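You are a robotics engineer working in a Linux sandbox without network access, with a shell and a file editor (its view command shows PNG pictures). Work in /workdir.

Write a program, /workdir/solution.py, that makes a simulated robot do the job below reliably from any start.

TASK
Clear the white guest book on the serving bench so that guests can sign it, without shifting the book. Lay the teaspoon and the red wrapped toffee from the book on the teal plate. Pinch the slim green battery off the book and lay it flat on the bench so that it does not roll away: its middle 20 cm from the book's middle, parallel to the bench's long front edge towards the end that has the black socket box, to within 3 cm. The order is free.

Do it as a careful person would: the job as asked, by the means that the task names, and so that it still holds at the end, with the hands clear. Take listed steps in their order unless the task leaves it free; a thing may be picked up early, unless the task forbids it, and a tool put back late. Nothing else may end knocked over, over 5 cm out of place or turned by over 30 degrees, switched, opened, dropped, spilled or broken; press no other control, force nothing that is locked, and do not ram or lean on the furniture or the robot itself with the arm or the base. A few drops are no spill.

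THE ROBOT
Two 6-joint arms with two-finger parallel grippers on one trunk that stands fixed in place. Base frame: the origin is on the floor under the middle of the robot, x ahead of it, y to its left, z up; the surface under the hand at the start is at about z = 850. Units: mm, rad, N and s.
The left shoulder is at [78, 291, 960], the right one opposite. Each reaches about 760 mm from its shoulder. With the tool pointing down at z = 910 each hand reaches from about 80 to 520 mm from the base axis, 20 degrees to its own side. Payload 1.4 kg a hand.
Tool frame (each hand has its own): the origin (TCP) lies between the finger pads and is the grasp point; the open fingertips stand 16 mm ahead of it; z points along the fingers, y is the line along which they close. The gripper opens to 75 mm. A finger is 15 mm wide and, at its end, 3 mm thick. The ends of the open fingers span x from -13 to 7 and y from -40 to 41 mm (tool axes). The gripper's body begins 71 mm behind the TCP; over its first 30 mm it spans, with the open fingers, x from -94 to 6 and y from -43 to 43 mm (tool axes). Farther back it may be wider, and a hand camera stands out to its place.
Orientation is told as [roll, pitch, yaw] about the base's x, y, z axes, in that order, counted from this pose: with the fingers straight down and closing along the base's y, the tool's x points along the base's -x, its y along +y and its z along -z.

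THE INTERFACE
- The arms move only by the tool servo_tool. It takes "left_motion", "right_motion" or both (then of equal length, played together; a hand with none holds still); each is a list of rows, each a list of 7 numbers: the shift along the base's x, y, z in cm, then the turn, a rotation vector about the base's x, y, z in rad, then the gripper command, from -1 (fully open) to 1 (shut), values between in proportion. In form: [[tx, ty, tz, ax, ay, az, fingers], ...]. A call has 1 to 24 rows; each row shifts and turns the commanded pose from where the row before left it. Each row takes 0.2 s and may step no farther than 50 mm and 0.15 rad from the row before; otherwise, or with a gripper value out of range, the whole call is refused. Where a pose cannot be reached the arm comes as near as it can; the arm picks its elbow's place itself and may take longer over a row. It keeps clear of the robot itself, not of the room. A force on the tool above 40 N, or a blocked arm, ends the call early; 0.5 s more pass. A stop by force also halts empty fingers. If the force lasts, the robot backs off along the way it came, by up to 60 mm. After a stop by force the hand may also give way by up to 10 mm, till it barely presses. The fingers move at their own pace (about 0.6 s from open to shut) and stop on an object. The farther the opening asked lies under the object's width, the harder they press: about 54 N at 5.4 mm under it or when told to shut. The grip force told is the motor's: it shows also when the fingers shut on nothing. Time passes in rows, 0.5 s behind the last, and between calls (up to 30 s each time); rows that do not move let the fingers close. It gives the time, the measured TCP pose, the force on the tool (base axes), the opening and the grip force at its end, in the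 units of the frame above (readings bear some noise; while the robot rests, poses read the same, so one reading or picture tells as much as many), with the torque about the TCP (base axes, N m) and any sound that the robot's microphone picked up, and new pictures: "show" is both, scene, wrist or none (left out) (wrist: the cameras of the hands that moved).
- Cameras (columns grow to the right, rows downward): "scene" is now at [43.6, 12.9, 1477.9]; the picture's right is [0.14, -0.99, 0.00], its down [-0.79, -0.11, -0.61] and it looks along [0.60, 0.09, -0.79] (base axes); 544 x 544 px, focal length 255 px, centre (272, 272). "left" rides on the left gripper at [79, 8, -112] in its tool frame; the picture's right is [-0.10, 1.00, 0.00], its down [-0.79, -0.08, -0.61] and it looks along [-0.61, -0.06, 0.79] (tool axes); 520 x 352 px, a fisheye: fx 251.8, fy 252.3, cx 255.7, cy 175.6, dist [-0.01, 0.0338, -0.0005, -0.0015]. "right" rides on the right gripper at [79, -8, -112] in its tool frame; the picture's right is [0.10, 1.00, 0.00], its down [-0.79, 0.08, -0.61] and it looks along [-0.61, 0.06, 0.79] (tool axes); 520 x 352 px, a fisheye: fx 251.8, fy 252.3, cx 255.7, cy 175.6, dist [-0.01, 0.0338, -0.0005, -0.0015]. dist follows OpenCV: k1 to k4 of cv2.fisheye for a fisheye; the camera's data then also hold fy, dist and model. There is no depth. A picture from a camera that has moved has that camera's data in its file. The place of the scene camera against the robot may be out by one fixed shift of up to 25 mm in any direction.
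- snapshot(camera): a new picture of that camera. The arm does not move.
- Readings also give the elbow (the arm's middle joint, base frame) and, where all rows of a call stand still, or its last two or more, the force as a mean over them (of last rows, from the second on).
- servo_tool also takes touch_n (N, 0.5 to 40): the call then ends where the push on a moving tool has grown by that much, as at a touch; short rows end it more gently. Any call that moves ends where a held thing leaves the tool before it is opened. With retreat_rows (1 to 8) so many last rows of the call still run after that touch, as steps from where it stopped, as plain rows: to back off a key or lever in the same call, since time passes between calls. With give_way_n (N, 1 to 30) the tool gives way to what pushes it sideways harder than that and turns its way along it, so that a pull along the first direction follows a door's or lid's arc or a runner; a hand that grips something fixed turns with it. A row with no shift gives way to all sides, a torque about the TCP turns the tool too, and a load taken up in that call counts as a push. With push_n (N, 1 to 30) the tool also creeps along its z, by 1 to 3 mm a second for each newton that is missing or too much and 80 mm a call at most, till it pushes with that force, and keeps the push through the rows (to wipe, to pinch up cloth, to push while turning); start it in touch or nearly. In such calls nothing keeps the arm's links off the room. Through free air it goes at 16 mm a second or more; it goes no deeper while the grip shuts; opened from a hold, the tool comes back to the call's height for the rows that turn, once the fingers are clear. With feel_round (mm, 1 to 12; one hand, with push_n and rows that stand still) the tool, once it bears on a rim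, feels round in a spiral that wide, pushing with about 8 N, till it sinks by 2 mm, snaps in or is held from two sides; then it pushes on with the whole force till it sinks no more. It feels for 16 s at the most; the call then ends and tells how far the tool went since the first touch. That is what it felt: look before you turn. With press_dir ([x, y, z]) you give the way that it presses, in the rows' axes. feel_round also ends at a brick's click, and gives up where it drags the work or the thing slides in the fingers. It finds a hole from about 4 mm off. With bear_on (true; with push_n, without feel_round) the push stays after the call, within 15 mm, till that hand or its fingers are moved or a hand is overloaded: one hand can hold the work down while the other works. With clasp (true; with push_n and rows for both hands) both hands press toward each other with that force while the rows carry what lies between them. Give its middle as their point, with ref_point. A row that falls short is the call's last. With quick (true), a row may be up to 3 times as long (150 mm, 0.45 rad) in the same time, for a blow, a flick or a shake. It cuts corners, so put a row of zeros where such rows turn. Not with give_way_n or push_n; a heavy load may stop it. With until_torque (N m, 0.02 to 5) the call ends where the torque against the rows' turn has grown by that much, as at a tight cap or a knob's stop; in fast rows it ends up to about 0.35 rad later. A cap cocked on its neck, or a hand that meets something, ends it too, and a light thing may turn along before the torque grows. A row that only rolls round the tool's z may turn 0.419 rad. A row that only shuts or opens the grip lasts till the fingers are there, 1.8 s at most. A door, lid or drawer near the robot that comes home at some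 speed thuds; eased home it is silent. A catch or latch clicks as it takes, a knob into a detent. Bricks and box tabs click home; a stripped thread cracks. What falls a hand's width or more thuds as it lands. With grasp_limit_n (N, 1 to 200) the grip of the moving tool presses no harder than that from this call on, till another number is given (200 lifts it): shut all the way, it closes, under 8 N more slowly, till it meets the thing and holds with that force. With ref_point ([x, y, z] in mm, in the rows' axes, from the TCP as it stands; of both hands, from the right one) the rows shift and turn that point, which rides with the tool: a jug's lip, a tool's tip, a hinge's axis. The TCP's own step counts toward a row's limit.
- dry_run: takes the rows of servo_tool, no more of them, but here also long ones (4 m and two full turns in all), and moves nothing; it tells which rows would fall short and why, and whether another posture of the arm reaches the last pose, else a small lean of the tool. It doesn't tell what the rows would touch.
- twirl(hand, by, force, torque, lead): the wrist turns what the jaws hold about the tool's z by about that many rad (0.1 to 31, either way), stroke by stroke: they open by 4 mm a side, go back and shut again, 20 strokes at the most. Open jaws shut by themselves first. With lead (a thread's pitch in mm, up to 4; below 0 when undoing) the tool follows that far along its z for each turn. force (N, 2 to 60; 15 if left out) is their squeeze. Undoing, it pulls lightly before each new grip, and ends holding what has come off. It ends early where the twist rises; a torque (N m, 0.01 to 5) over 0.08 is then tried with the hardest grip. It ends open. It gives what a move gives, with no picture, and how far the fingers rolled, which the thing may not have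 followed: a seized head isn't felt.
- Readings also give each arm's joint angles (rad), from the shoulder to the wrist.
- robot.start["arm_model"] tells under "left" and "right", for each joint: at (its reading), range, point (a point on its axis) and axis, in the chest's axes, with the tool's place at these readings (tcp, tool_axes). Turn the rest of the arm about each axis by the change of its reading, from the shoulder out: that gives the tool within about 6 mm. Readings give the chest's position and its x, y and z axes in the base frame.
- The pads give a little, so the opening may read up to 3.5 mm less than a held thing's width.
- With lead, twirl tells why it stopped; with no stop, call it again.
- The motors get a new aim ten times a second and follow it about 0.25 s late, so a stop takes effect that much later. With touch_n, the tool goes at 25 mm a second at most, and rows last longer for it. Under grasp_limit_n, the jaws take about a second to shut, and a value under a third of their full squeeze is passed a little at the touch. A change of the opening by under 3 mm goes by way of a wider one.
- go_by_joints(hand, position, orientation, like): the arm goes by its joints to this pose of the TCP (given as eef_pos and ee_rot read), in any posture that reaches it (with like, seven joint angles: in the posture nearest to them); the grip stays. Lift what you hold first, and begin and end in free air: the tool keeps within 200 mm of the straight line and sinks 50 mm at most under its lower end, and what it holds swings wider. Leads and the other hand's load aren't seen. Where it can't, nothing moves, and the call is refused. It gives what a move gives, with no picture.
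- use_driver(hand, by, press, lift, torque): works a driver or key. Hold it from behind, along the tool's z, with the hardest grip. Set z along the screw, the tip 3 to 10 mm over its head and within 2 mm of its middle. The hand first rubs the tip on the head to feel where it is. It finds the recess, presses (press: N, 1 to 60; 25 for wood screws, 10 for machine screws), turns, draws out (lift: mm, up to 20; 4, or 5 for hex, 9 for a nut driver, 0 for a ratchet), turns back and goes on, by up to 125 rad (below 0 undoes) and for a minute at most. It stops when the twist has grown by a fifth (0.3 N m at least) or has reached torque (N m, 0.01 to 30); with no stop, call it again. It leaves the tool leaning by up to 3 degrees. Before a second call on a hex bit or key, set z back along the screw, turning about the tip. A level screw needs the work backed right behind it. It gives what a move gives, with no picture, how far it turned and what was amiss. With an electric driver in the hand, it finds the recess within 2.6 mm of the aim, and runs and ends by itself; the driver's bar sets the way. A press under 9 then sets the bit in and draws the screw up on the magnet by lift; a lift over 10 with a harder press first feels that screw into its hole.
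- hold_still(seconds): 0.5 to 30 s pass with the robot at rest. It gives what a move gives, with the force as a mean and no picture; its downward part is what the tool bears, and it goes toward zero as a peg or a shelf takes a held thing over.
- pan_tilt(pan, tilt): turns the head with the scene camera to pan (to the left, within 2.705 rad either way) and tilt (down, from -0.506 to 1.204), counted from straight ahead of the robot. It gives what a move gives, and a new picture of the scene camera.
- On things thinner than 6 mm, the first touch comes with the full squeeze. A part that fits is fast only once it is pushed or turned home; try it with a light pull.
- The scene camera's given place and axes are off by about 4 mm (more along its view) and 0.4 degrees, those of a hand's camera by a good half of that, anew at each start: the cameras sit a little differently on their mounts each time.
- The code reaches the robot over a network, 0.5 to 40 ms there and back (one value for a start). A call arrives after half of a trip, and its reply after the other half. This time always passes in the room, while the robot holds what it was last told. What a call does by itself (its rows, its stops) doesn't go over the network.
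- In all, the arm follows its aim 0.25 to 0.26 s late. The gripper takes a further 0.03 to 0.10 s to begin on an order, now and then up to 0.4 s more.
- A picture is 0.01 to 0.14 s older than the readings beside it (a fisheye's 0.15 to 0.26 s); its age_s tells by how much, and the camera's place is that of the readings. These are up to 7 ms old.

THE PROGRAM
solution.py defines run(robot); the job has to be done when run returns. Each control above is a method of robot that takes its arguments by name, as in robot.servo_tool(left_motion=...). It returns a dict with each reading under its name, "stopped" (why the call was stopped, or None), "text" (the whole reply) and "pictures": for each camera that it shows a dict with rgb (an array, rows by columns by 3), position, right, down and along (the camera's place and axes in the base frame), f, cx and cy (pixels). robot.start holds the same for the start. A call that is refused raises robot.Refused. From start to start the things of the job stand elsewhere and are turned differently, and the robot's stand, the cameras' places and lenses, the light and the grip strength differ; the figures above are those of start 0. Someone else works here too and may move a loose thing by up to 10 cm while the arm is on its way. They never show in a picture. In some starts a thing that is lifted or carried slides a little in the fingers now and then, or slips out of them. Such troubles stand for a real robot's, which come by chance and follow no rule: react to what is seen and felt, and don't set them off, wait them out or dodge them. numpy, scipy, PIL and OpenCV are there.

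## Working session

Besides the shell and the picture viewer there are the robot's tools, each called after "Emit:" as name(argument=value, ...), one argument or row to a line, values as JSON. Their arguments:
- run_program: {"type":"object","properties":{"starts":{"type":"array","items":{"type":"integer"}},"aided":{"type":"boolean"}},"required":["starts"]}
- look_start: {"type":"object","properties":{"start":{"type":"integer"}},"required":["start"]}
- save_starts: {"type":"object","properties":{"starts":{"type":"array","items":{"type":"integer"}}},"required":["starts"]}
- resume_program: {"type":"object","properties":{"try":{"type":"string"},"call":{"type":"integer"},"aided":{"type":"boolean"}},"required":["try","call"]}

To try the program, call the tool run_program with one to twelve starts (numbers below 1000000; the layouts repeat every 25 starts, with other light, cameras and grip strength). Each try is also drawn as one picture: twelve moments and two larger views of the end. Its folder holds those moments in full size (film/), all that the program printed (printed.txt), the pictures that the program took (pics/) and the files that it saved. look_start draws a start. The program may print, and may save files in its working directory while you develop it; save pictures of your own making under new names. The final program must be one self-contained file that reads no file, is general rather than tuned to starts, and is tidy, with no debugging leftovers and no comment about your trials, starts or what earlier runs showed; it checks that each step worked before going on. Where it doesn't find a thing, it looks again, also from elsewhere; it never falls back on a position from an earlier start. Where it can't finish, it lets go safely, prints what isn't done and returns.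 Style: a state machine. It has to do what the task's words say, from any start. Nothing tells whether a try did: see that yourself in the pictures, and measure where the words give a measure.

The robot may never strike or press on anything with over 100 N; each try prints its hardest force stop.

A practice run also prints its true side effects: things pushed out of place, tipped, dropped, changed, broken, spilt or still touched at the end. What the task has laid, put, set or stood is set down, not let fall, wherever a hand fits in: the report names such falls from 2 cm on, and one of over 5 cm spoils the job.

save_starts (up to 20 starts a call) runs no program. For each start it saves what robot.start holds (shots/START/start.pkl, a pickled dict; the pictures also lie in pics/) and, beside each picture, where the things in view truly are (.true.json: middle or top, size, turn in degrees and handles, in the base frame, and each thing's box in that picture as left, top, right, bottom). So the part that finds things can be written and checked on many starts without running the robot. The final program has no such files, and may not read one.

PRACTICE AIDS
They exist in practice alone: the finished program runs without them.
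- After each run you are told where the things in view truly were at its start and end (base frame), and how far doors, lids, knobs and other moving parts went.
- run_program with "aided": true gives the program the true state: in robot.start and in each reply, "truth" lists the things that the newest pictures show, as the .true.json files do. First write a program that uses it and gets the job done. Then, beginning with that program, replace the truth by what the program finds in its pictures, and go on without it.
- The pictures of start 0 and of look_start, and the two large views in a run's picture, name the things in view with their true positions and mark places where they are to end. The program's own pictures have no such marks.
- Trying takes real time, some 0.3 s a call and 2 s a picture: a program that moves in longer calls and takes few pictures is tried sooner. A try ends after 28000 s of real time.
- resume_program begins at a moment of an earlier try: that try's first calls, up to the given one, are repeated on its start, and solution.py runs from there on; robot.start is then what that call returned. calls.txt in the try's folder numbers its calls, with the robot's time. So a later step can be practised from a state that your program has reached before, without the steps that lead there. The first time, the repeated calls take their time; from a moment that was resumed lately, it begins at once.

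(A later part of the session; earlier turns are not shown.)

View /workdir/pics/m0.png

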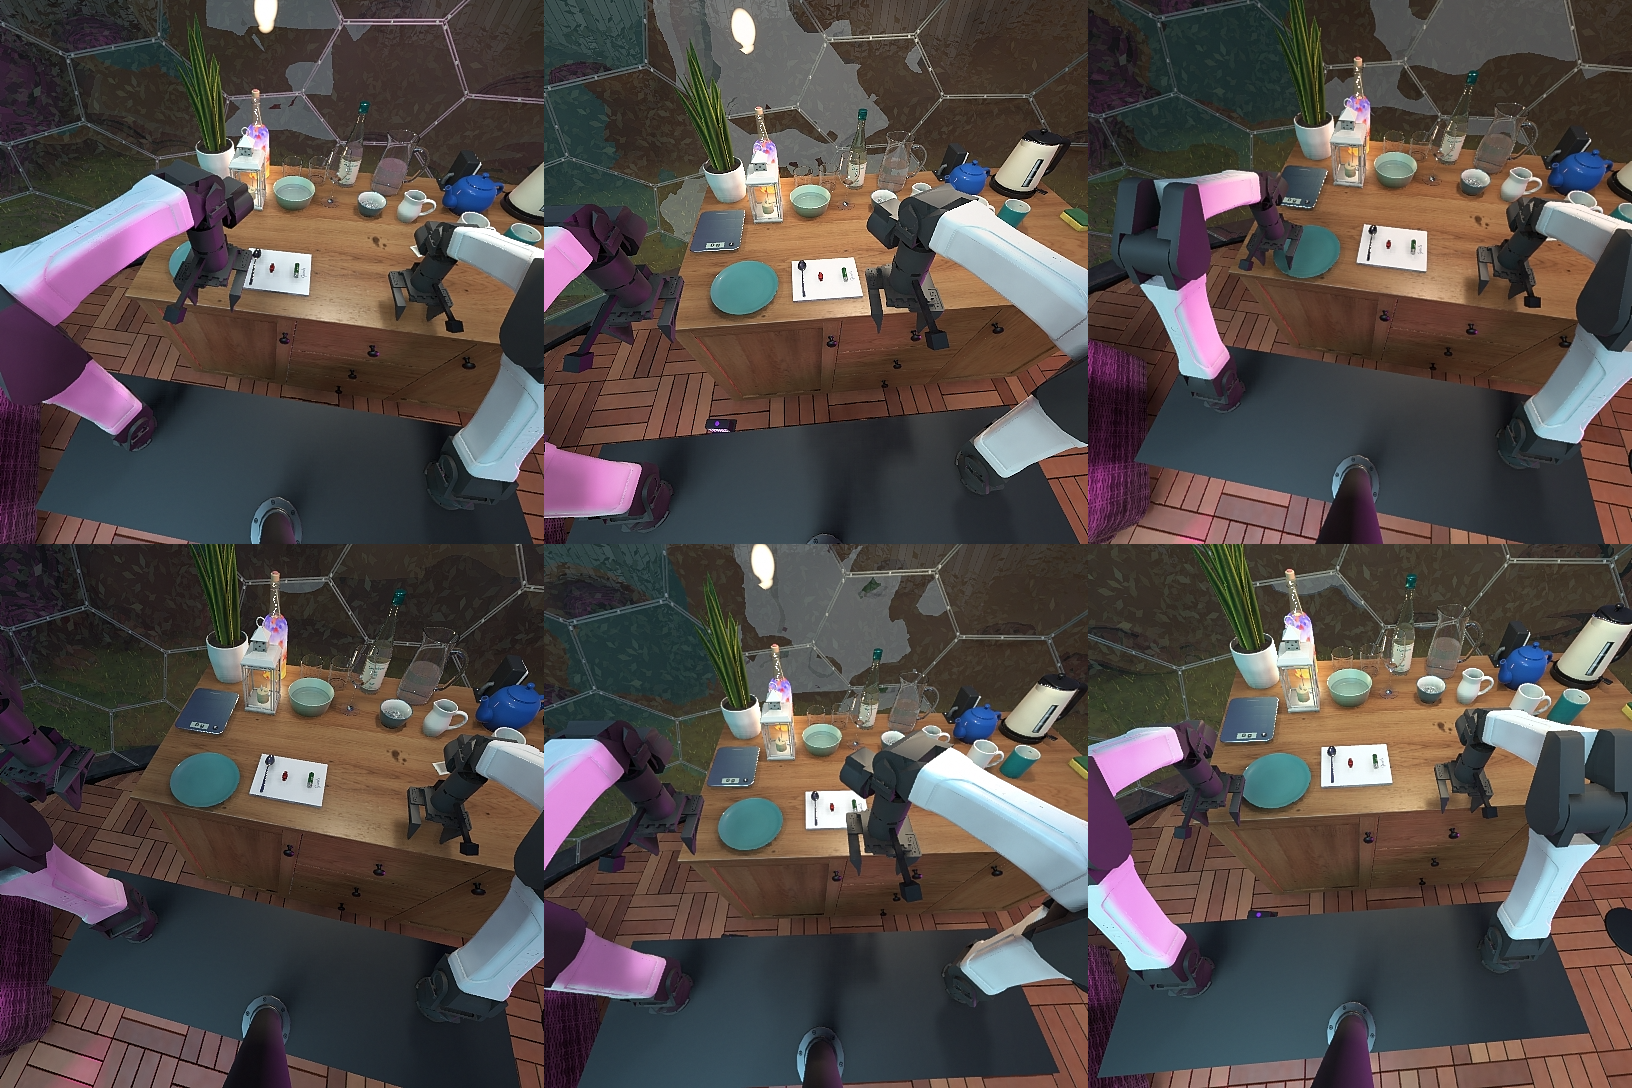

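View /workdir/pics/m6.png

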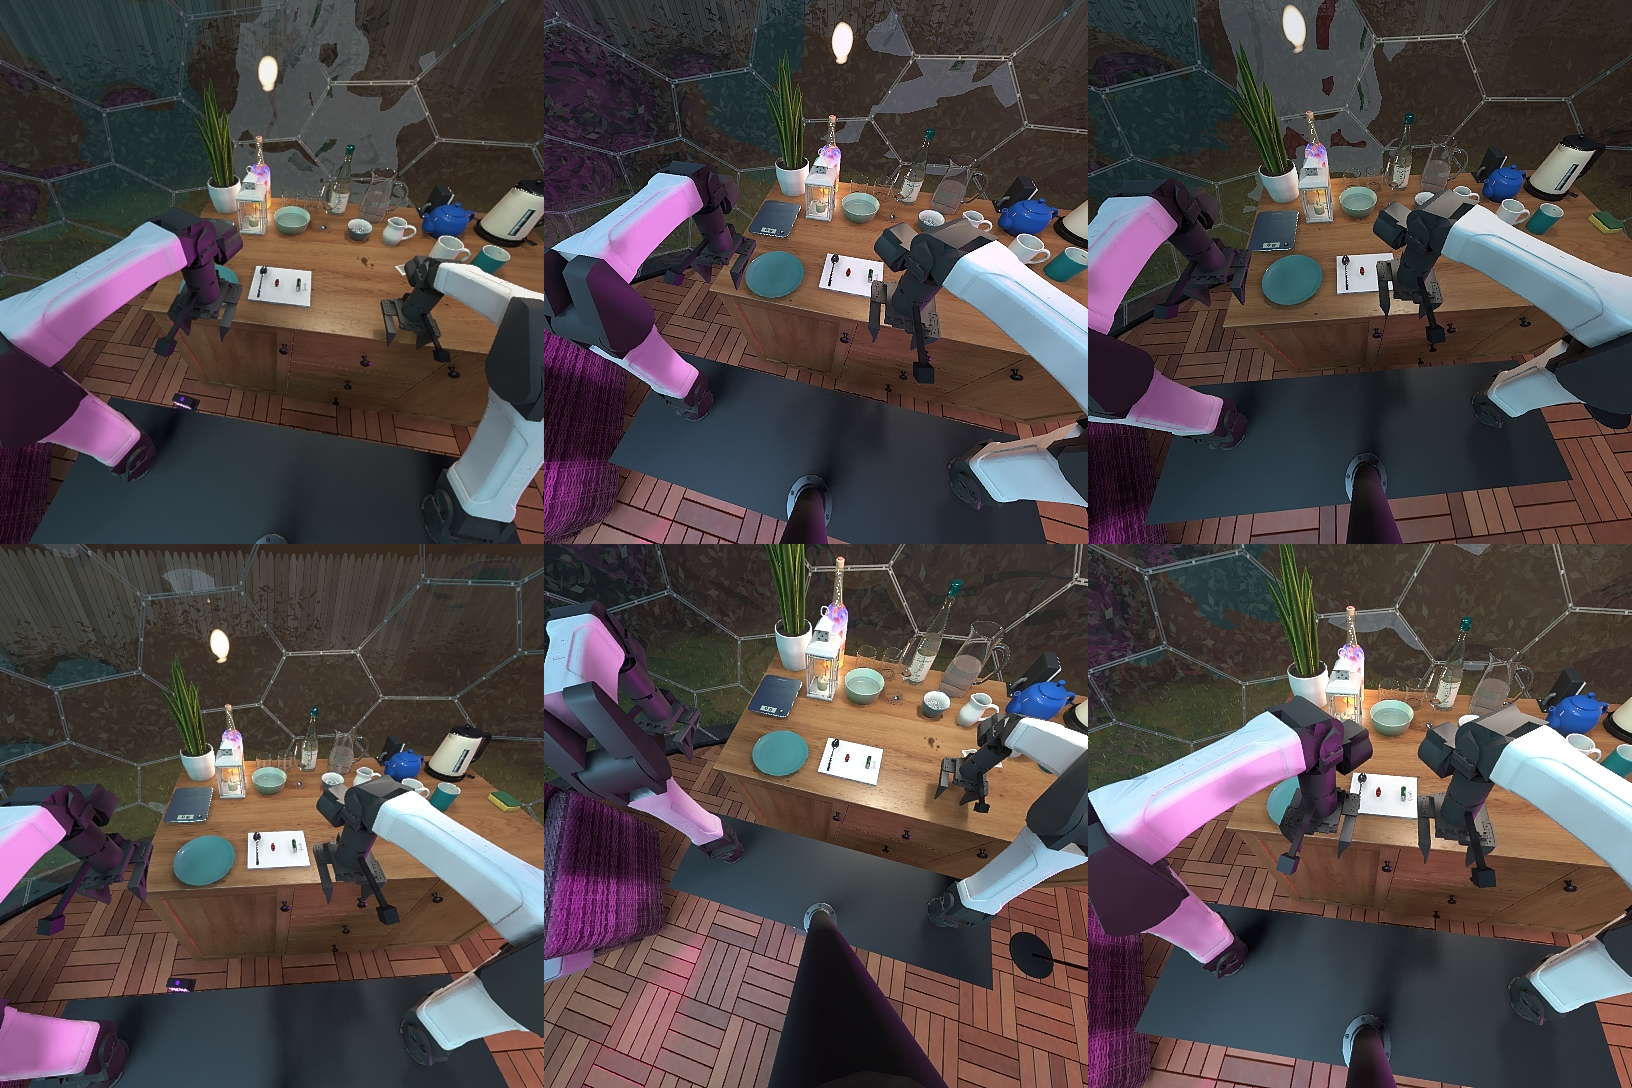

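```bash
cd /workdir; python3 -c "
from PIL import Image
a=Image.open('shots/10/pics/000_scene.png').crop((160,130,400,290)).resize((1200,800),Image.BICUBIC)
b=Image.open('shots/12/pics/000_left.png').resize((1040,704),Image.BICUBIC)
W=Image.new('RGB',(1200,1504)); W.paste(a,(0,0)); W.paste(b,(0,800)); W.save('pics/z.png')
"
cat > kin.py <<'E'
import numpy as np, pickle
from scipy.spatial.transform import Rotation as Rot
from scipy.optimize import least_squares
DOWN=np.diag([-1.,1,-1])
class Arm:
    def __init__(s,m,chest):
        s.at=np.array(m['at']);s.rng=np.array(m['range']);s.pt=np.array(m['point']);s.ax=np.array(m['axis'])
        s.tcp=np.array(m['tcp']);s.R=np.array(m['tool_axes']).T;s.chest=np.array(chest)
        s.idx=[i for i in range(7) if np.linalg.norm(s.ax[i])>.5]
    def fk(s,q):
        p=s.tcp.copy();R=s.R.copy()
        for i in s.idx[::-1]:
            M=Rot.from_rotvec(s.ax[i]/np.linalg.norm(s.ax[i])*(q[i]-s.at[i])).as_matrix()
            p=s.pt[i]+M@(p-s.pt[i]);R=M@R
        return p+s.chest,R
    def ik(s,p,R,q0=None):
        q=(s.at if q0 is None else q0).copy()
        def f(x):
            q[s.idx]=x;a,B=s.fk(q)
            return np.r_[a-p,200*Rot.from_matrix(B@R.T).as_rotvec()]
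        r=least_squares(f,np.clip(q[s.idx],s.rng[s.idx,0]+1e-3,s.rng[s.idx,1]-1e-3),bounds=(s.rng[s.idx,0],s.rng[s.idx,1]))
        q[s.idx]=r.x
        return q,np.linalg.norm(r.fun)
def ori(tilt,yaw=0,roll=0):
    return Rot.from_euler('xyz',[roll,-tilt,yaw]).as_matrix()@DOWN
if __name__=='__main__':
    s=pickle.load(open('shots/2/start.pkl','rb'))
    for h,pts in (('left',[(586,-43,870),(570,25,870),(556,-58,870),(455,-64,870),(518,88,870),(549,260,870),(402,209,870),(586,-43,950),(455,-64,950)]),('right',[(589,-105,870),(579,-1,870),(518,13,870),(589,-245,860),(455,-279,860),(586,-43,870),(579,-1,950)])):
        A=Arm(s['arm_model'][h],s['chest position'])
        for p in pts:
            print(h,p)
            for t in (0,10,20,30,35,40,45):
                q,e=A.ik(np.array(p,float),ori(np.radians(t)))
                if e<5: print('   ',t,round(e,1),np.round(q,2))
E
python3 kin.py
```

```text
left (586, -43, 870)
    40 4.0 [0.65 1.33 0.   0.24 0.97 1.97 0.52]
    45 0.0 [0.66 1.14 0.   0.65 0.69 2.02 0.5 ]
left (570, 25, 870)
    30 0.0 [0.53 1.11 0.   0.61 0.97 1.83 0.47]
    35 0.0 [0.55 0.97 0.   0.89 0.74 1.87 0.46]
    40 0.0 [0.56 0.89 0.   1.09 0.55 1.92 0.45]
    45 0.0 [0.58 0.82 0.   1.25 0.38 1.97 0.43]
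left (556, -58, 870)
    40 0.0 [0.7  1.17 0.   0.54 0.86 2.   0.58]
    45 0.0 [0.72 1.04 0.   0.83 0.62 2.05 0.55]
left (455, -64, 870)
    20 0.0 [0.76 1.12 0.   0.54 1.22 1.81 0.73]
    30 0.0 [0.81 0.9  0.   1.   0.87 1.94 0.73]
    35 0.0 [0.83 0.83 0.   1.14 0.73 2.01 0.73]
    40 0.0 [0.85 0.77 0.   1.27 0.59 2.07 0.71]
    45 0.0 [0.87 0.73 0.   1.38 0.45 2.14 0.7 ]
left (518, 88, 870)
    10 0.0 [0.42 1.11 0.   0.55 1.32 1.64 0.42]
    20 0.0 [0.45 0.84 0.   1.07 0.92 1.72 0.42]
    30 0.0 [0.47 0.68 0.   1.38 0.6  1.8  0.42]
    35 0.0 [0.49 0.62 0.   1.51 0.45 1.84 0.41]
    40 0.0 [0.5  0.57 0.   1.63 0.3  1.89 0.4 ]
    45 0.0 [0.52 0.53 0.   1.74 0.15 1.93 0.38]
left (549, 260, 870)
    10 0.0 [0.08 0.99 0.   0.79 1.19 1.58 0.08]
    20 0.0 [0.08 0.76 0.   1.22 0.82 1.6  0.08]
    30 0.0 [0.09 0.6  0.   1.53 0.49 1.62 0.08]
    35 0.0 [0.09 0.54 0.   1.66 0.34 1.62 0.08]
    40 0.0 [0.1  0.49 0.   1.78 0.18 1.63 0.07]
    45 0.0 [0.1  0.45 0.   1.89 0.02 1.64 0.07]
left (402, 209, 870)
    0 0.0 [0.23 0.54 0.   1.58 1.02 1.57 0.23]
    10 0.0 [0.25 0.39 0.   1.79 0.8  1.61 0.25]
    20 0.0 [0.27 0.25 0.   1.99 0.56 1.66 0.26]
    30 0.0 [0.3  0.13 0.   2.18 0.33 1.72 0.26]
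    35 0.0 [0.31 0.08 0.   2.28 0.2  1.75 0.26]
    40 0.0 [0.33 0.03 0.   2.37 0.07 1.78 0.25]
    45 0.0 [ 0.34 -0.    0.    2.46 -0.07  1.81  0.25]
left (586, -43, 950)
left (455, -64, 950)
    30 0.0 [0.81 0.96 0.   0.56 1.24 1.94 0.73]
    35 0.0 [0.83 0.83 0.   0.83 1.04 2.01 0.73]
    40 0.0 [0.85 0.74 0.   1.01 0.88 2.07 0.71]
    45 0.0 [0.87 0.67 0.   1.16 0.73 2.14 0.7 ]
right (589, -105, 870)
    30 0.0 [0.38 0.95 0.   0.91 0.79 1.76 0.34]
    35 0.0 [0.39 0.86 0.   1.11 0.6  1.79 0.33]
    40 0.0 [0.4  0.78 0.   1.28 0.42 1.83 0.32]
    45 0.0 [0.42 0.73 0.   1.42 0.25 1.86 0.3 ]
right (579, -1, 870)
    35 0.0 [0.58 1.14 0.   0.57 0.9  1.89 0.49]
    40 0.0 [0.59 1.   0.   0.87 0.66 1.94 0.47]
    45 0.0 [0.6  0.92 0.   1.06 0.47 1.98 0.45]
right (518, 13, 870)
    20 4.6 [0.62 1.27 0.   0.24 1.32 1.77 0.58]
    30 0.0 [0.65 0.95 0.   0.9  0.86 1.88 0.58]
    35 0.0 [0.67 0.87 0.   1.08 0.69 1.93 0.57]
    40 0.0 [0.68 0.8  0.   1.23 0.53 1.99 0.56]
    45 0.0 [0.7  0.75 0.   1.36 0.37 2.04 0.54]
right (589, -245, 860)
    20 0.0 [0.11 0.98 0.   0.86 0.96 1.61 0.1 ]
    30 0.0 [0.11 0.78 0.   1.27 0.58 1.63 0.1 ]
    35 0.0 [0.12 0.7  0.   1.42 0.4  1.64 0.1 ]
    40 0.0 [0.12 0.65 0.   1.56 0.24 1.65 0.09]
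    45 0.0 [0.12 0.6  0.   1.69 0.07 1.66 0.09]
right (455, -279, 860)
    0 0.0 [0.05 0.72 0.   1.32 1.1  1.57 0.05]
    10 0.0 [0.05 0.55 0.   1.59 0.83 1.58 0.05]
    20 0.0 [0.06 0.4  0.   1.82 0.57 1.59 0.05]
    30 0.0 [0.06 0.28 0.   2.04 0.3  1.6  0.05]
    35 0.0 [0.06 0.23 0.   2.14 0.16 1.61 0.05]
    40 0.0 [0.07 0.19 0.   2.24 0.01 1.61 0.05]
    45 0.0 [ 0.07  0.16  0.    2.34 -0.14  1.62  0.05]
right (586, -43, 870)
    30 0.0 [0.49 1.16 0.   0.5  1.01 1.81 0.43]
    35 0.0 [0.5  1.   0.   0.85 0.75 1.85 0.42]
    40 0.0 [0.52 0.91 0.   1.06 0.55 1.89 0.41]
    45 0.0 [0.53 0.84 0.   1.22 0.37 1.94 0.39]
right (579, -1, 950)
    40 0.7 [0.59 1.16 0.   0.24 1.13 1.94 0.47]
    45 0.0 [0.6  0.91 0.   0.76 0.78 1.98 0.45]
```

View /workdir/pics/z.png

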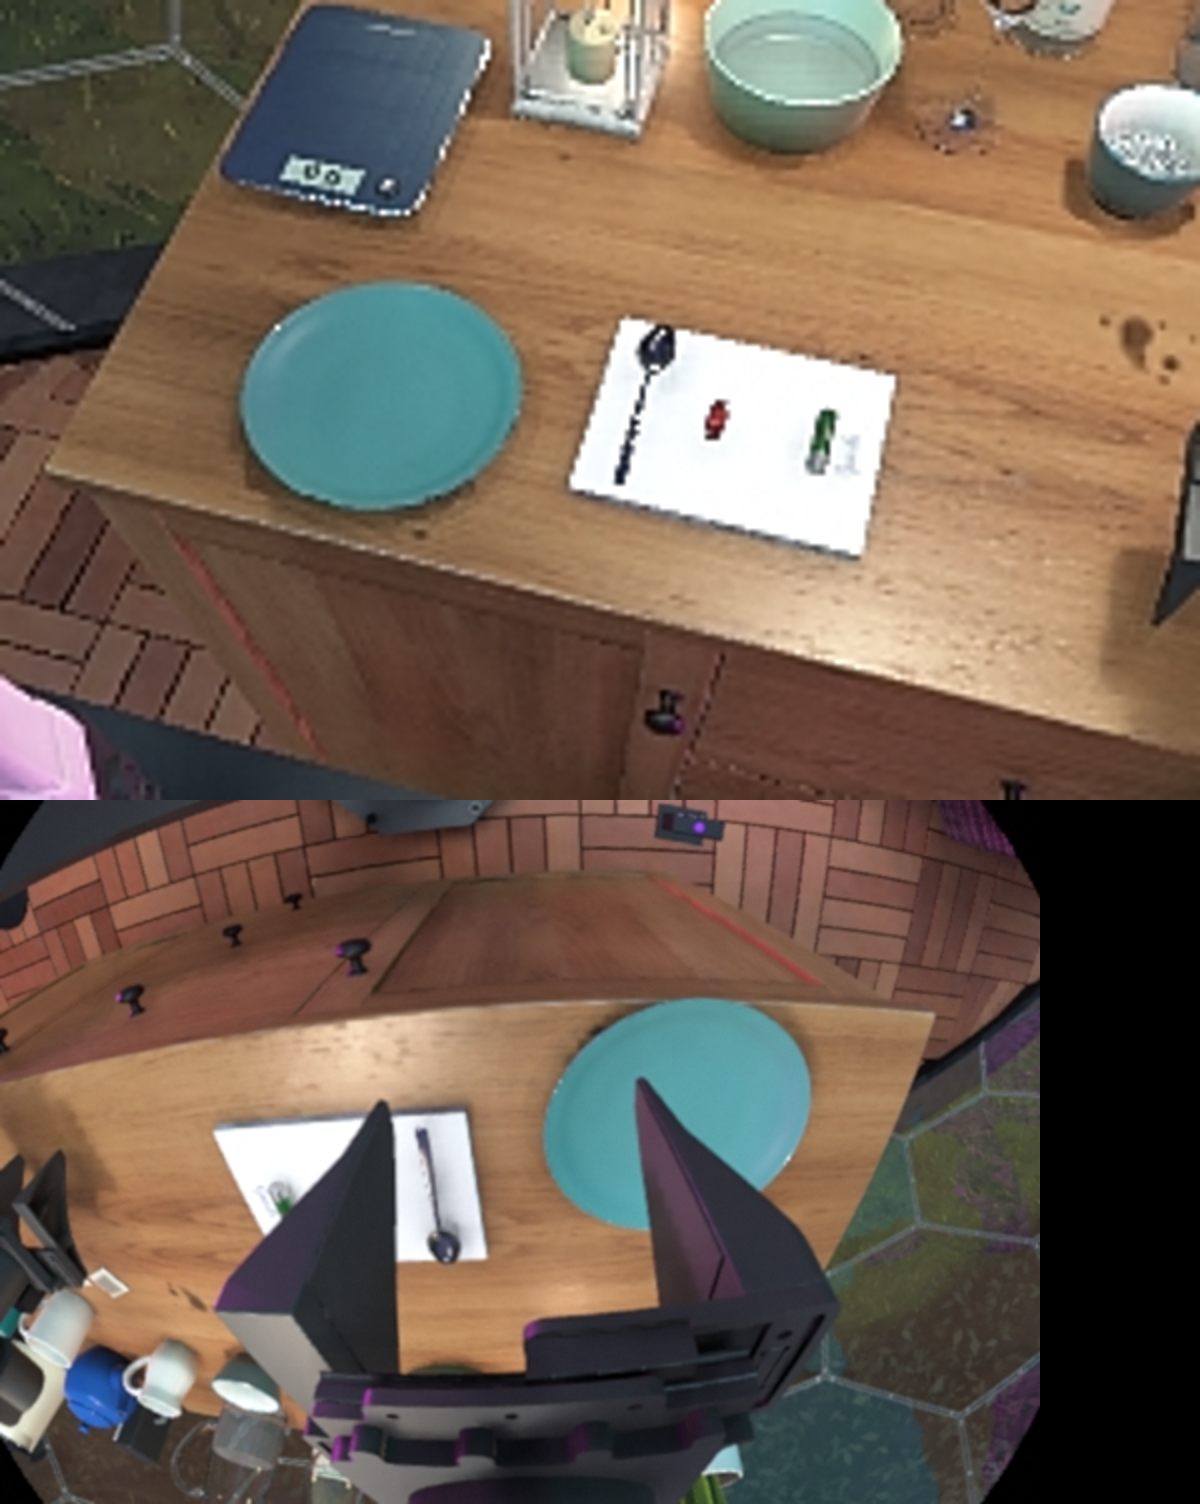

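```bash
cd /workdir; cat > solution.py <<'E'
import numpy as np, pickle
from scipy.spatial.transform import Rotation as Rot
DOWN=np.diag([-1.,1,-1])
def ori(tilt,yaw=0,roll=0):
    return Rot.from_euler('xyz',np.radians([roll,-tilt,yaw])).as_matrix()@DOWN
class P:
    def __init__(s,robot):
        s.r=robot; s.last=robot.start; s.log=[]; s.cmd={h:s.pose(h) for h in('left','right')}; s.g={'left':-1,'right':-1}
    def pose(s,h):
        return np.array(s.last[h+'_eef_pos']),Rot.from_euler('xyz',s.last[h+'_ee_rot']).as_matrix()@DOWN
    def go(s,h,p=None,R=None,g=None,step=30,pad=0,tag='',**kw):
        p0,R0=s.cmd[h]
        p=p0 if p is None else np.array(p,float); R=R0 if R is None else R
        if g is not None: s.g[h]=g
        rv=Rot.from_matrix(R@R0.T).as_rotvec()
        n=int(max(1,np.ceil(np.linalg.norm(p-p0)/step),np.ceil(np.linalg.norm(rv)/.1)))
        rows=[[*((p-p0)/n/10),*(rv/n),s.g[h]]]*n+[[0]*6+[s.g[h]]]*pad
        s.last=s.r.servo_tool(**{h+'_motion':[[float(x) for x in r] for r in rows]},**kw)
        s.cmd[h]=(p,R)
        a,B=s.pose(h)
        print(tag,'t',s.last['t'],'cmd',np.round(p,1),'err',np.round(a-p,1),np.round(np.degrees(Rot.from_matrix(B@R.T).as_rotvec()),1),'F',s.last[h+'_wrist_force'],'gap',s.last[h+'_finger_gap'],s.last[h+'_grasp_force'],s.last['stopped'])
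        s.log.append(dict(tag=tag,h=h,cmd=(p,R),rep=s.last))
def run(robot):
    s=P(robot)
    T={t['name']:t for t in robot.start['truth']}
    sp=np.array(T['teaspoon']['handles'][0])
    h='left'
    s.go(h,sp+[-30,0,130],ori(25),show='both',tag='look')
    print(s.last['text'])
    s.go(h,show='wrist',tag='still')
    s.go(h,sp+[0,0,90],show='wrist')
    s.go(h,sp+[0,0,60],show='wrist')
    s.go(h,sp+[0,0,45],g=-0.1,show='wrist',pad=2)
    for i in range(6): s.go(h,s.cmd[h][0]+[0,2,0],tag='+y')
    for i in range(8): s.go(h,s.cmd[h][0]+[0,-2,0],tag='-y')
    for i in range(6): s.go(h,s.cmd[h][0]+[2,0,0],tag='+x')
    for i in range(8): s.go(h,s.cmd[h][0]+[-2,0,0],tag='-x')
    for i in range(6): s.go(h,s.cmd[h][0]+[0,0,2],tag='+z')
    s.go(h,sp+[0,0,45],show='wrist')
    for i in range(24): s.go(h,s.cmd[h][0]+[0,0,-2],tag='-z',show='wrist' if i%3==2 else 'none')
    for i in range(12): s.go(h,s.cmd[h][0]+[0,0,2],tag='+z',show='wrist' if i%3==2 else 'none')
    s.go(h,sp+[0,0,90],show='both',g=1,pad=3)
    pickle.dump(s.log,open('log.pkl','wb'))
E
```

```text
(no output)
```

Emit:
run_program(
  starts=[0],
  aided=true,
)

```text
start 0: the program ran to its end; ended at 60 s after 77 calls; force stops 0; side effects: none; picture: runs/004_start0/film.png
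truly, at the start (base frame, mm): teaspoon middle [518.0, 143.0, 868.0], turned 0.0 degrees; side plate middle [518.0, 309.0, 860.0], turned 172.0 degrees; wrapped toffee middle [518.0, 88.0, 867.0], turned 0.0 degrees; aa battery middle [518.0, 13.0, 868.0], turned 0.0 degrees; serving bench left end top [510.0, 50.0, 850.0], turned 0.0 degrees; tea bag middle [675.0, -390.0, 853.0]; guest book middle [518.0, 73.0, 855.0], turned 0.0 degrees; tea bag middle [665.0, -465.0, 853.0]; top serving bench drawer middle [657.0, -250.0, 660.0], slid to 0.0 (shut 0.0, open 638.0); mug middle [730.0, -540.0, 897.0], turned -110.0 degrees; milk jug middle [830.0, -380.0, 900.0], turned -100.0 degrees
truly, at the end (base frame, mm): teaspoon middle [518.0, 143.0, 868.0], turned 0.0 degrees; side plate middle [518.0, 309.0, 860.0], turned 172.0 degrees; wrapped toffee middle [518.0, 88.0, 867.0], turned 0.0 degrees; aa battery middle [518.0, 11.0, 868.0], turned 0.0 degrees; serving bench left end top [510.0, 50.0, 850.0], turned 0.0 degrees; guest book middle [518.0, 73.0, 855.0], turned 0.0 degrees; kitchen scale tare button middle [674.0, 340.0, 869.0], slid to -0.0 (shut 0.0, open 2.0); tea bag middle [675.0, -390.0, 853.0]; white lantern door middle [802.0, 220.0, 942.0], turned to 0.0 degrees (shut 0.0, open 120.0); tea bag middle [665.0, -465.0, 853.0]; top serving bench drawer middle [657.0, -250.0, 660.0], slid to 0.0 (shut 0.0, open 638.0); white lantern middle [850.0, 220.0, 977.0], turned -90.0 degrees; battery candle middle [850.0, 220.0, 897.0], turned 0.0 degrees; kitchen scale middle [760.0, 395.0, 859.0], turned -90.0 degrees; washing-up bowl middle [875.0, 55.0, 880.0], turned 0.0 degrees; white lantern carry ring middle [850.0, 220.0, 1112.0], turned to 0.0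 degrees (shut 0.0, open 95.0)
truly, parts that move: top serving bench drawer slides from 0 (shut) to 638 (open) mm: 0 at the start, 0 to 0 on the way, 0 at the end; kitchen scale tare button slides from 0 (shut) to 2 (open) mm: -0 at the start, -0 to -0 on the way, -0 at the end; white lantern door turns from 0 (shut) to 120 (open) degrees: 0 at the start, 0 to 0 on the way, 0 at the end; white lantern carry ring turns from 0 (shut) to 95 (open) degrees: 0 at the start, 0 to 0 on the way, 0 at the end
0.4 -2.3  5.9] [-0.3 -0.5  0.1] F [0.8, -0.9, 1.0] gap 41.2 0.1 None
-z t 42.8 cmd [499. 143. 883.] err [ 0.  -2.4  6.4] [-0.3 -0.5  0.1] F [-0.2, 0.7, 2.9] gap 41.2 0.0 None
-z t 43.6 cmd [499. 143. 881.] err [ 0.4 -1.9  7.3] [-0.3 -0.6  0.2] F [1.2, 0.4, 1.5] gap 41.2 0.1 None
-z t 44.3 cmd [499. 143. 879.] err [ 1.2 -2.1  6.9] [-0.3 -0.6  0.2] F [0.1, -0.8, 1.2] gap 41.2 0.0 None
-z t 45.1 cmd [499. 143. 877.] err [ 0.4 -1.8  6.7] [-0.3 -0.6  0.2] F [3.6, -2.9, 1.6] gap 41.2 0.1 None
-z t 45.8 cmd [499. 143. 875.] err [ 1.1 -2.1  6.9] [-0.3 -0.6  0.2] F [-1.8, 0.1, 1.4] gap 41.2 0.0 None
-z t 46.6 cmd [499. 143. 873.] err [ 0.9 -2.1  7. ] [-0.3 -0.6  0.2] F [-0.7, -0.3, 1.3] gap 41.2 0.0 None
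-z t 47.3 cmd [499. 143. 871.] err [ 0.6 -2.1  6.7] [-0.3 -0.7  0.2] F [-0.2, -0.7, 1.7] gap 41.2 0.0 None
-z t 48.1 cmd [499. 143. 869.] err [ 0.7 -2.4  8.2] [-0.3 -0.7  0.2] F [-0.4, -0.2, 2.3] gap 41.2 0.0 None
-z t 48.8 cmd [499. 143. 867.] err [ 0.8 -2.4  9.9] [-0.3 -0.7  0.2] F [0.3, -0.6, 4.0] gap 41.2 0.0 None
-z t 49.5 cmd [499. 143. 865.] err [ 0.9 -2.3 11.8] [-0.3 -0.7  0.2] F [-0.8, -0.4, 4.7] gap 41.2 0.0 None
+z t 50.3 cmd [499. 143. 867.] err [ 1.  -2.2  9.8] [-0.3 -0.7  0.2] F [-1.2, -0.1, 4.2] gap 41.2 0.0 None
+z t 51.0 cmd [499. 143. 869.] err [ 1. -2.  8.] [-0.3 -0.7  0.2] F [0.1, -1.1, 3.5] gap 41.2 0.0 None
+z t 51.8 cmd [499. 143. 871.] err [ 1.1 -1.9  6.2] [-0.3 -0.7  0.2] F [-1.1, -0.3, 2.8] gap 41.2 0.0 None
+z t 52.5 cmd [499. 143. 873.] err [ 0.9 -2.3  4.2] [-0.3 -0.7  0.2] F [-2.6, 1.1, 1.1] gap 41.2 0.0 None
+z t 53.3 cmd [499. 143. 875.] err [ 0.8 -2.4  2.2] [-0.3 -0.7  0.2] F [-6.4, 2.4, -0.6] gap 41.2 0.6 None
+z t 54.0 cmd [499. 143. 877.] err [ 0.1 -2.   0.8] [-0.2 -0.5  0.1] F [-3.6, 1.4, -1.1] gap 41.2 0.0 None
+z t 54.8 cmd [499. 143. 879.] err [-0.5 -1.7 -1.2] [-0.1 -0.3  0.2] F [-6.1, 2.3, -1.3] gap 41.2 0.0 None
+z t 55.5 cmd [499. 143. 881.] err [-2.2 -1.2 -2.6] [-0.   0.1  0.1] F [-3.8, 1.3, 0.0] gap 41.2 0.1 None
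+z t 56.3 cmd [499. 143. 883.] err [-2.1 -0.8 -3.2] [0.1 0.2 0.2] F [-3.5, 0.9, -1.1] gap 41.2 0.0 None
+z t 57.0 cmd [499. 143. 885.] err [-2.4 -0.5 -4. ] [0.1 0.4 0.2] F [-2.3, 1.1, -2.2] gap 41.2 0.1 None
+z t 57.8 cmd [499. 143. 887.] err [-1.4 -0.9 -3.6] [0.1 0.2 0.1] F [-2.4, 0.6, -1.8] gap 41.2 0.2 None
+z t 58.5 cmd [499. 143. 889.] err [-1.3 -1.1 -4.2] [0.1 0.3 0.2] F [-4.1, 1.1, -1.9] gap 41.2 0.0 None
 t 60.3 cmd [499. 143. 958.] err [-0.8 -1.1 -9.4] [0.3 0.8 0.1] F [0.1, -1.0, -1.6] gap 0.2 31.0 None
```

```bash
cd /workdir/runs/004_start0; ls . pics film; head -90 printed.txt
```

```text
.:
calls.txt
film
film.png
log.pkl
pics
printed.txt
solution.py

film:
00_0s.png
01_2s.png
02_7s.png
03_18s.png
04_23s.png
05_28s.png
06_33s.png
07_38s.png
08_44s.png
09_54s.png
10_60s.png
11_60s.png

pics:
000_left.json
000_left.png
000_right.json
000_right.png
000_scene.json
000_scene.png
001_left.json
001_left.png
001_scene.json
001_scene.png
002_left.json
002_left.png
003_left.json
003_left.png
004_left.json
004_left.png
005_left.json
005_left.png
045_left.json
045_left.png
049_left.json
049_left.png
052_left.json
052_left.png
055_left.json
055_left.png
059_left.json
059_left.png
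062_left.json
062_left.png
066_left.json
066_left.png
069_left.json
069_left.png
073_left.json
073_left.png
076_left.json
076_left.png
079_left.json
079_left.png
083_left.json
083_left.png
086_left.json
086_left.png
087_left.json
087_left.png
087_scene.json
087_scene.png
look t 2.0 cmd [469. 143. 998.] err [-4.9 -1.8  2.2] [-0.3  0.1 -0.1] F [2.4, -1.4, 1.9] gap 75.0 0.0 None
t: 2.0
left_eef_pos: [464.1, 141.2, 1000.2]
left_ee_rot: [-0.006, -0.435, 0.0]
left_wrist_force: [2.4, -1.4, 1.9]
left_ft_torque: [-0.04, 0.12, 0.05]
left_finger_gap: 75.0
left_grasp_force: 0.0
left_joint angles: [0.4, 0.419, 0.0, 1.248, 1.07, 1.73, 0.367]
left_elbow: [177.2, 249.4, 1201.1]
right_eef_pos: [397.7, -299.7, 884.5]
right_ee_rot: [-0.007, -0.003, 0.009]
right_wrist_force: [-0.3, 0.6, 0.3]
right_ft_torque: [-0.01, 0.0, 0.0]
right_finger_gap: 74.7
right_grasp_force: 0.0
right_joint angles: [0.005, 0.468, 0.0, 1.628, 1.044, 1.578, -0.005]
right_elbow: [198.4, -300.8, 1193.1]
left joints allow a turn about the tool's z of: [2.443, -1.745]
chest position: [-0.1, 0.1, 959.9]
chest axes: [[1.0, 0.0, 0.0], [0.0, 1.0, 0.0], [0.0, 0.0, 1.0]]
head pan, tilt: [0.143, 0.918]
still t 2.7 cmd [469. 143. 998.] err [-4.4 -2.   2.1] [-0.4  0.  -0.1] F [-2.4, 0.8, -0.3] gap 75.0 0.1 None
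 t 3.7 cmd [499. 143. 958.] err [-4.3 -0.5  4.5] [ 0.1 -0.3  0.2] F [-3.7, 1.1, -1.1] gap 75.0 0.1 None
 t 4.4 cmd [499. 143. 928.] err [-0.6 -1.4  8.5] [-0.2 -1.1  0.2] F [1.2, -1.6, 1.3] gap 75.0 0.1 None
 t 5.6 cmd [499. 143. 913.] err [ 0.1 -1.8  5.8] [ 0.  -0.6  0.2] F [-0.7, 0.0, 0.9] gap 41.2 0.0 None
+y t 6.3 cmd [499. 145. 913.] err [ 0.9 -1.1  5.5] [ 0.1 -0.6  0.3] F [-0.6, -0.3, 1.7] gap 41.2 0.0 None
+y t 7.1 cmd [499. 147. 913.] err [ 1.2 -1.5  4.8] [ 0.2 -0.6  0.4] F [-0.6, -0.9, 2.0] gap 41.2 0.1 None
+y t 7.8 cmd [499. 149. 913.] err [ 0.  -1.3  1.6] [ 0.3 -0.3  0.4] F [0.3, -1.5, 1.5] gap 41.2 0.1 None
+y t 8.6 cmd [499. 151. 913.] err [ 0.4 -0.8  1. ] [ 0.4 -0.1  0.5] F [-0.7, -0.5, 0.0] gap 41.2 0.1 None
+y t 9.3 cmd [499. 153. 913.] err [ 0.5 -0.5  0.2] [0.4 0.  0.4] F [4.1, -1.9, 0.5] gap 41.2 0.1 None
+y t 10.1 cmd [499. 155. 913.] err [-1.1 -1.  -3.1] [0.6 0.3 0.4] F [0.7, -1.9, -0.6] gap 41.2 0.0 None
-y t 10.8 cmd [499. 153. 913.] err [-1.2  0.8 -3.1] [0.6 0.3 0.4] F [-1.5, 0.1, -0.8] gap 41.2 0.1 None
-y t 11.5 cmd [499. 151. 913.] err [-1.6  1.9 -3.4] [0.6 0.3 0.3] F [-1.8, 0.2, 0.2] gap 41.2 0.0 None
-y t 12.3 cmd [499. 149. 913.] err [-1.6  3.  -2.9] [0.5 0.3 0.1] F [-1.1, 1.2, -2.0] gap 41.2 0.1 None
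-y t 13.0 cmd [499. 147. 913.] err [-1.   1.6 -0.7] [ 0.3 -0.1  0.1] F [-4.2, 2.1, -3.6] gap 41.2 0.1 None
-y t 13.8 cmd [499. 145. 913.] err [0.5 1.  1.4] [ 0.1 -0.4  0. ] F [-5.8, 2.8, -1.2] gap 41.2 0.0 None
-y t 14.5 cmd [499. 143. 913.] err [-0.8  0.9  1.2] [ 0.  -0.3  0. ] F [-4.6, 2.9, -1.4] gap 41.2 0.1 None
-y t 15.3 cmd [499. 141. 913.] err [-1.1  1.6  2.2] [ 0.  -0.3  0. ] F [-5.3, 3.5, -1.6] gap 41.2 0.1 None
-y t 16.0 cmd [499. 139. 913.] err [-0.9  0.2  1.6] [-0.1 -0.2 -0. ] F [-6.9, 2.9, -2.1] gap 41.2 0.1 None
+x t 16.8 cmd [501. 139. 913.] err [-1.9  0.3  1.6] [-0.2 -0.3 -0.1] F [-4.8, 1.9, -1.5] gap 41.2 0.0 None
+x t 17.5 cmd [503. 139. 913.] err [-2.2  0.3  1.4] [-0.2 -0.3  0. ] F [-4.7, 2.1, -0.7] gap 41.2 0.1 None
+x t 18.2 cmd [505. 139. 913.] err [-1.2 -0.7  1.8] [-0.2 -0.3  0. ] F [-5.2, 2.3, -1.2] gap 41.2 0.1 None
+x t 19.0 cmd [507. 139. 913.] err [-0.7 -0.9  2.2] [-0.2 -0.4  0.1] F [-5.5, 2.4, -1.2] gap 41.2 0.0 None
+x t 19.7 cmd [509. 139. 913.] err [-1.  -1.5  1.7] [-0.2 -0.4  0.1] F [-7.8, 3.4, -3.0] gap 41.2 0.1 None
+x t 20.5 cmd [511. 139. 913.] err [-1.2 -1.8  2.8] [-0.2 -0.4  0.2] F [-5.9, 2.7, -2.2] gap 41.2 0.1 None
-x t 21.2 cmd [509. 139. 913.] err [ 0.7 -2.4  3. ] [-0.2 -0.4  0.1] F [0.6, -0.5, -0.2] gap 41.2 0.0 None
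-x t 22.0 cmd [507. 139. 913.] err [-0.3 -1.1 -0.8] [-0.   0.2  0.1] F [4.3, -1.1, 0.6] gap 41.2 0.0 None
-x t 22.7 cmd [505. 139. 913.] err [-0.6 -1.  -3.4] [ 0.2  0.5 -0. ] F [4.2, -1.3, 0.8] gap 41.2 0.1 None
-x t 23.4 cmd [503. 139. 913.] err [-0.7 -0.7 -4.9] [0.3 0.8 0. ] F [7.1, -2.1, 1.6] gap 41.2 0.1 None
-x t 24.2 cmd [501. 139. 913.] err [-0.7 -0.1 -5.2] [ 0.3  0.8 -0.1] F [5.1, -1.8, 0.0] gap 41.2 0.2 None
-x t 24.9 cmd [499. 139. 913.] err [-0.7  0.1 -5.4] [ 0.3  0.9 -0.1] F [7.5, -2.2, 0.9] gap 41.2 0.0 None
-x t 25.7 cmd [497. 139. 913.] err [-1.2  0.6 -5.6] [ 0.3  0.9 -0.1] F [4.1, -0.5, 0.6] gap 41.2 0.0 None
-x t 26.4 cmd [495. 139. 913.] err [-1.4  0.4 -5.5] [ 0.3  0.9 -0.1] F [7.1, -3.9, 1.0] gap 41.2 0.1 None
+z t 27.2 cmd [495. 139. 915.] err [-1.4  0.2 -7.6] [ 0.3  0.9 -0.1] F [3.3, -1.1, -1.3] gap 41.2 0.0 None
+z t 27.9 cmd [495. 139. 917.] err [-2.   0.1 -8.8] [ 0.3  1.1 -0.1] F [-0.3, 0.6, -2.1] gap 41.2 0.1 None
+z t 28.6 cmd [495. 139. 919.] err [-2.1  0.1 -9.7] [ 0.3  1.1 -0.1] F [-0.8, 0.7, -2.9] gap 41.2 0.0 None
+z t 29.4 cmd [495. 139. 921.] err [-1.   0.  -9.1] [ 0.3  1.  -0.1] F [-0.8, 0.3, -2.1] gap 41.2 0.0 None
+z t 30.1 cmd [495. 139. 923.] err [ -1.9  -0.1 -10.4] [ 0.4  1.1 -0. ] F [-0.1, 0.6, -1.4] gap 41.2 0.0 None
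+z t 30.9 cmd [495. 139. 925.] err [ -1.8   0.1 -11.4] [ 0.4  1.2 -0. ] F [0.0, 0.5, -2.6] gap 41.2 0.1 None
 t 31.6 cmd [499. 143. 913.] err [-0.8 -3.2 -1.3] [0.  0.1 0. ] F [4.0, -2.3, 0.8] gap 41.2 0.0 None
-z t 32.4 cmd [499. 143. 911.] err [-1.7 -2.1 -1.2] [0.1 0.3 0.1] F [4.5, -3.3, 1.0] gap 41.2 0.1 None
-z t 33.1 cmd [499. 143. 909.] err [-1.3 -2.5 -1.3] [-0.   0.1  0.1] F [2.2, -1.5, 2.2] gap 41.2 0.1 None
-z t 33.9 cmd [499. 143. 907.] err [-1.  -2.4 -0.6] [-0.1 -0.   0.2] F [1.0, -1.8, 0.8] gap 41.2 0.0 None
-z t 34.6 cmd [499. 143. 905.] err [-0.1 -2.7  1.2] [-0.1 -0.1  0.1] F [1.2, -1.9, 1.0] gap 41.2 0.0 None
-z t 35.3 cmd [499. 143. 903.] err [ 0.6 -2.1  3.4] [-0.2 -0.3  0.2] F [1.9, -1.8, 1.7] gap 41.2 0.1 None
-z t 36.1 cmd [499. 143. 901.] err [ 0.3 -1.9  3.9] [-0.2 -0.3  0.2] F [1.1, -0.5, 1.4] gap 41.2 0.0 None
-z t 36.8 cmd [499. 143. 899.] err [ 0.6 -2.2  4.7] [-0.2 -0.3  0.2] F [1.0, -0.6, 0.9] gap 41.2 0.1 None
-z t 37.6 cmd [499. 143. 897.] err [ 0.8 -2.1  5.8] [-0.2 -0.5  0.2] F [0.3, -1.6, 2.1] gap 41.2 0.1 None
-z t 38.3 cmd [499. 143. 895.] err [ 0.2 -2.3  6.1] [-0.2 -0.4  0.2] F [-1.0, 0.0, 1.5] gap 41.2 0.1 None
-z t 39.1 cmd [499. 143. 893.] err [ 1.1 -2.5  7. ] [-0.3 -0.6  0.2] F [-3.8, 1.3, 0.8] gap 41.2 0.1 None
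-z t 39.8 cmd [499. 143. 891.] err [ 1.1 -2.6  6.6] [-0.3 -0.6  0.2] F [2.0, -1.2, 1.7] gap 41.2 0.0 None
-z t 40.6 cmd [499. 143. 889.] err [ 1.2 -2.6  6.6] [-0.3 -0.6  0.2] F [1.5, -0.7, 1.7] gap 41.2 0.0 None
-z t 41.3 cmd [499. 143. 887.] err [ 0.8 -2.2  5.7] [-0.3 -0.6  0.2] F [1.5, -1.7, 2.0] gap 41.2 0.0 None
-z t 42.1 cmd [499. 143. 885.] err [ 0.4 -2.3  5.9] [-0.3 -0.5  0.1] F [0.8, -0.9, 1.0] gap 41.2 0.1 None
-z t 42.8 cmd [499. 143. 883.] err [ 0.  -2.4  6.4] [-0.3 -0.5  0.1] F [-0.2, 0.7, 2.9] gap 41.2 0.0 None
-z t 43.6 cmd [499. 143. 881.] err [ 0.4 -1.9  7.3] [-0.3 -0.6  0.2] F [1.2, 0.4, 1.5] gap 41.2 0.1 None
-z t 44.3 cmd [499. 143. 879.] err [ 1.2 -2.1  6.9] [-0.3 -0.6  0.2] F [0.1, -0.8, 1.2] gap 41.2 0.0 None
-z t 45.1 cmd [499. 143. 877.] err [ 0.4 -1.8  6.7] [-0.3 -0.6  0.2] F [3.6, -2.9, 1.6] gap 41.2 0.1 None
-z t 45.8 cmd [499. 143. 875.] err [ 1.1 -2.1  6.9] [-0.3 -0.6  0.2] F [-1.8, 0.1, 1.4] gap 41.2 0.0 None
-z t 46.6 cmd [499. 143. 873.] err [ 0.9 -2.1  7. ] [-0.3 -0.6  0.2] F [-0.7, -0.3, 1.3] gap 41.2 0.0 None
-z t 47.3 cmd [499. 143. 871.] err [ 0.6 -2.1  6.7] [-0.3 -0.7  0.2] F [-0.2, -0.7, 1.7] gap 41.2 0.0 None
-z t 48.1 cmd [499. 143. 869.] err [ 0.7 -2.4  8.2] [-0.3 -0.7  0.2] F [-0.4, -0.2, 2.3] gap 41.2 0.0 None
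-z t 48.8 cmd [499. 143. 867.] err [ 0.8 -2.4  9.9] [-0.3 -0.7  0.2] F [0.3, -0.6, 4.0] gap 41.2 0.0 None
-z t 49.5 cmd [499. 143. 865.] err [ 0.9 -2.3 11.8] [-0.3 -0.7  0.2] F [-0.8, -0.4, 4.7] gap 41.2 0.0 None
+z t 50.3 cmd [499. 143. 867.] err [ 1.  -2.2  9.8] [-0.3 -0.7  0.2] F [-1.2, -0.1, 4.2] gap 41.2 0.0 None
+z t 51.0 cmd [499. 143. 869.] err [ 1. -2.  8.] [-0.3 -0.7  0.2] F [0.1, -1.1, 3.5] gap 41.2 0.0 None
+z t 51.8 cmd [499. 143. 871.] err [ 1.1 -1.9  6.2] [-0.3 -0.7  0.2] F [-1.1, -0.3, 2.8] gap 41.2 0.0 None
+z t 52.5 cmd [499. 143. 873.] err [ 0.9 -2.3  4.2] [-0.3 -0.7  0.2] F [-2.6, 1.1, 1.1] gap 41.2 0.0 None
+z t 53.3 cmd [499. 143. 875.] err [ 0.8 -2.4  2.2] [-0.3 -0.7  0.2] F [-6.4, 2.4, -0.6] gap 41.2 0.6 None
```

View /workdir/runs/004_start0/film.png

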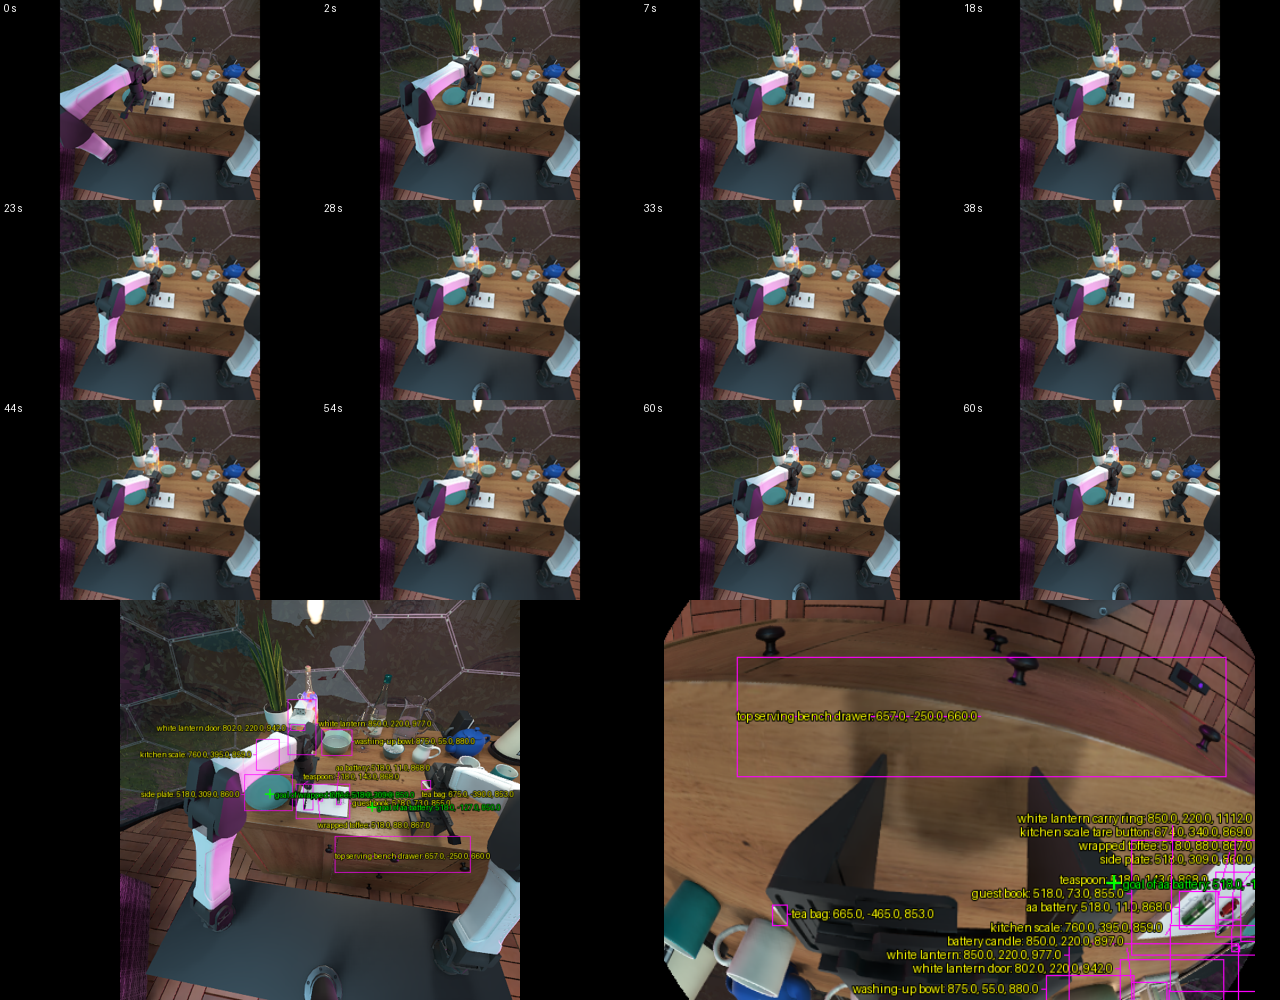

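```bash
cd /workdir; cat > mont.py <<'E'
import sys
from PIL import Image, ImageDraw
out=sys.argv[1]; cols=int(sys.argv[2]); sc=float(sys.argv[3]); fs=sys.argv[4:]
ims=[Image.open(f).convert('RGB') for f in fs]
w=int(max(i.width for i in ims)*sc);h=int(max(i.height for i in ims)*sc)
W=Image.new('RGB',(w*cols,h*((len(ims)+cols-1)//cols)))
for k,(i,f) in enumerate(zip(ims,fs)):
    i=i.resize((int(i.width*sc),int(i.height*sc)),Image.BICUBIC); ImageDraw.Draw(i).text((3,3),'/'.join(f.split('/')[-3:]),fill=(255,255,0))
    W.paste(i,(w*(k%cols),h*(k//cols)))
W.save(out)
E
P=runs/004_start0/pics; python3 mont.py pics/a.png 2 1.5 $P/001_left.png $P/003_left.png $P/004_left.png $P/005_left.png $P/073_left.png $P/087_left.png
```

```text
(no output)
```

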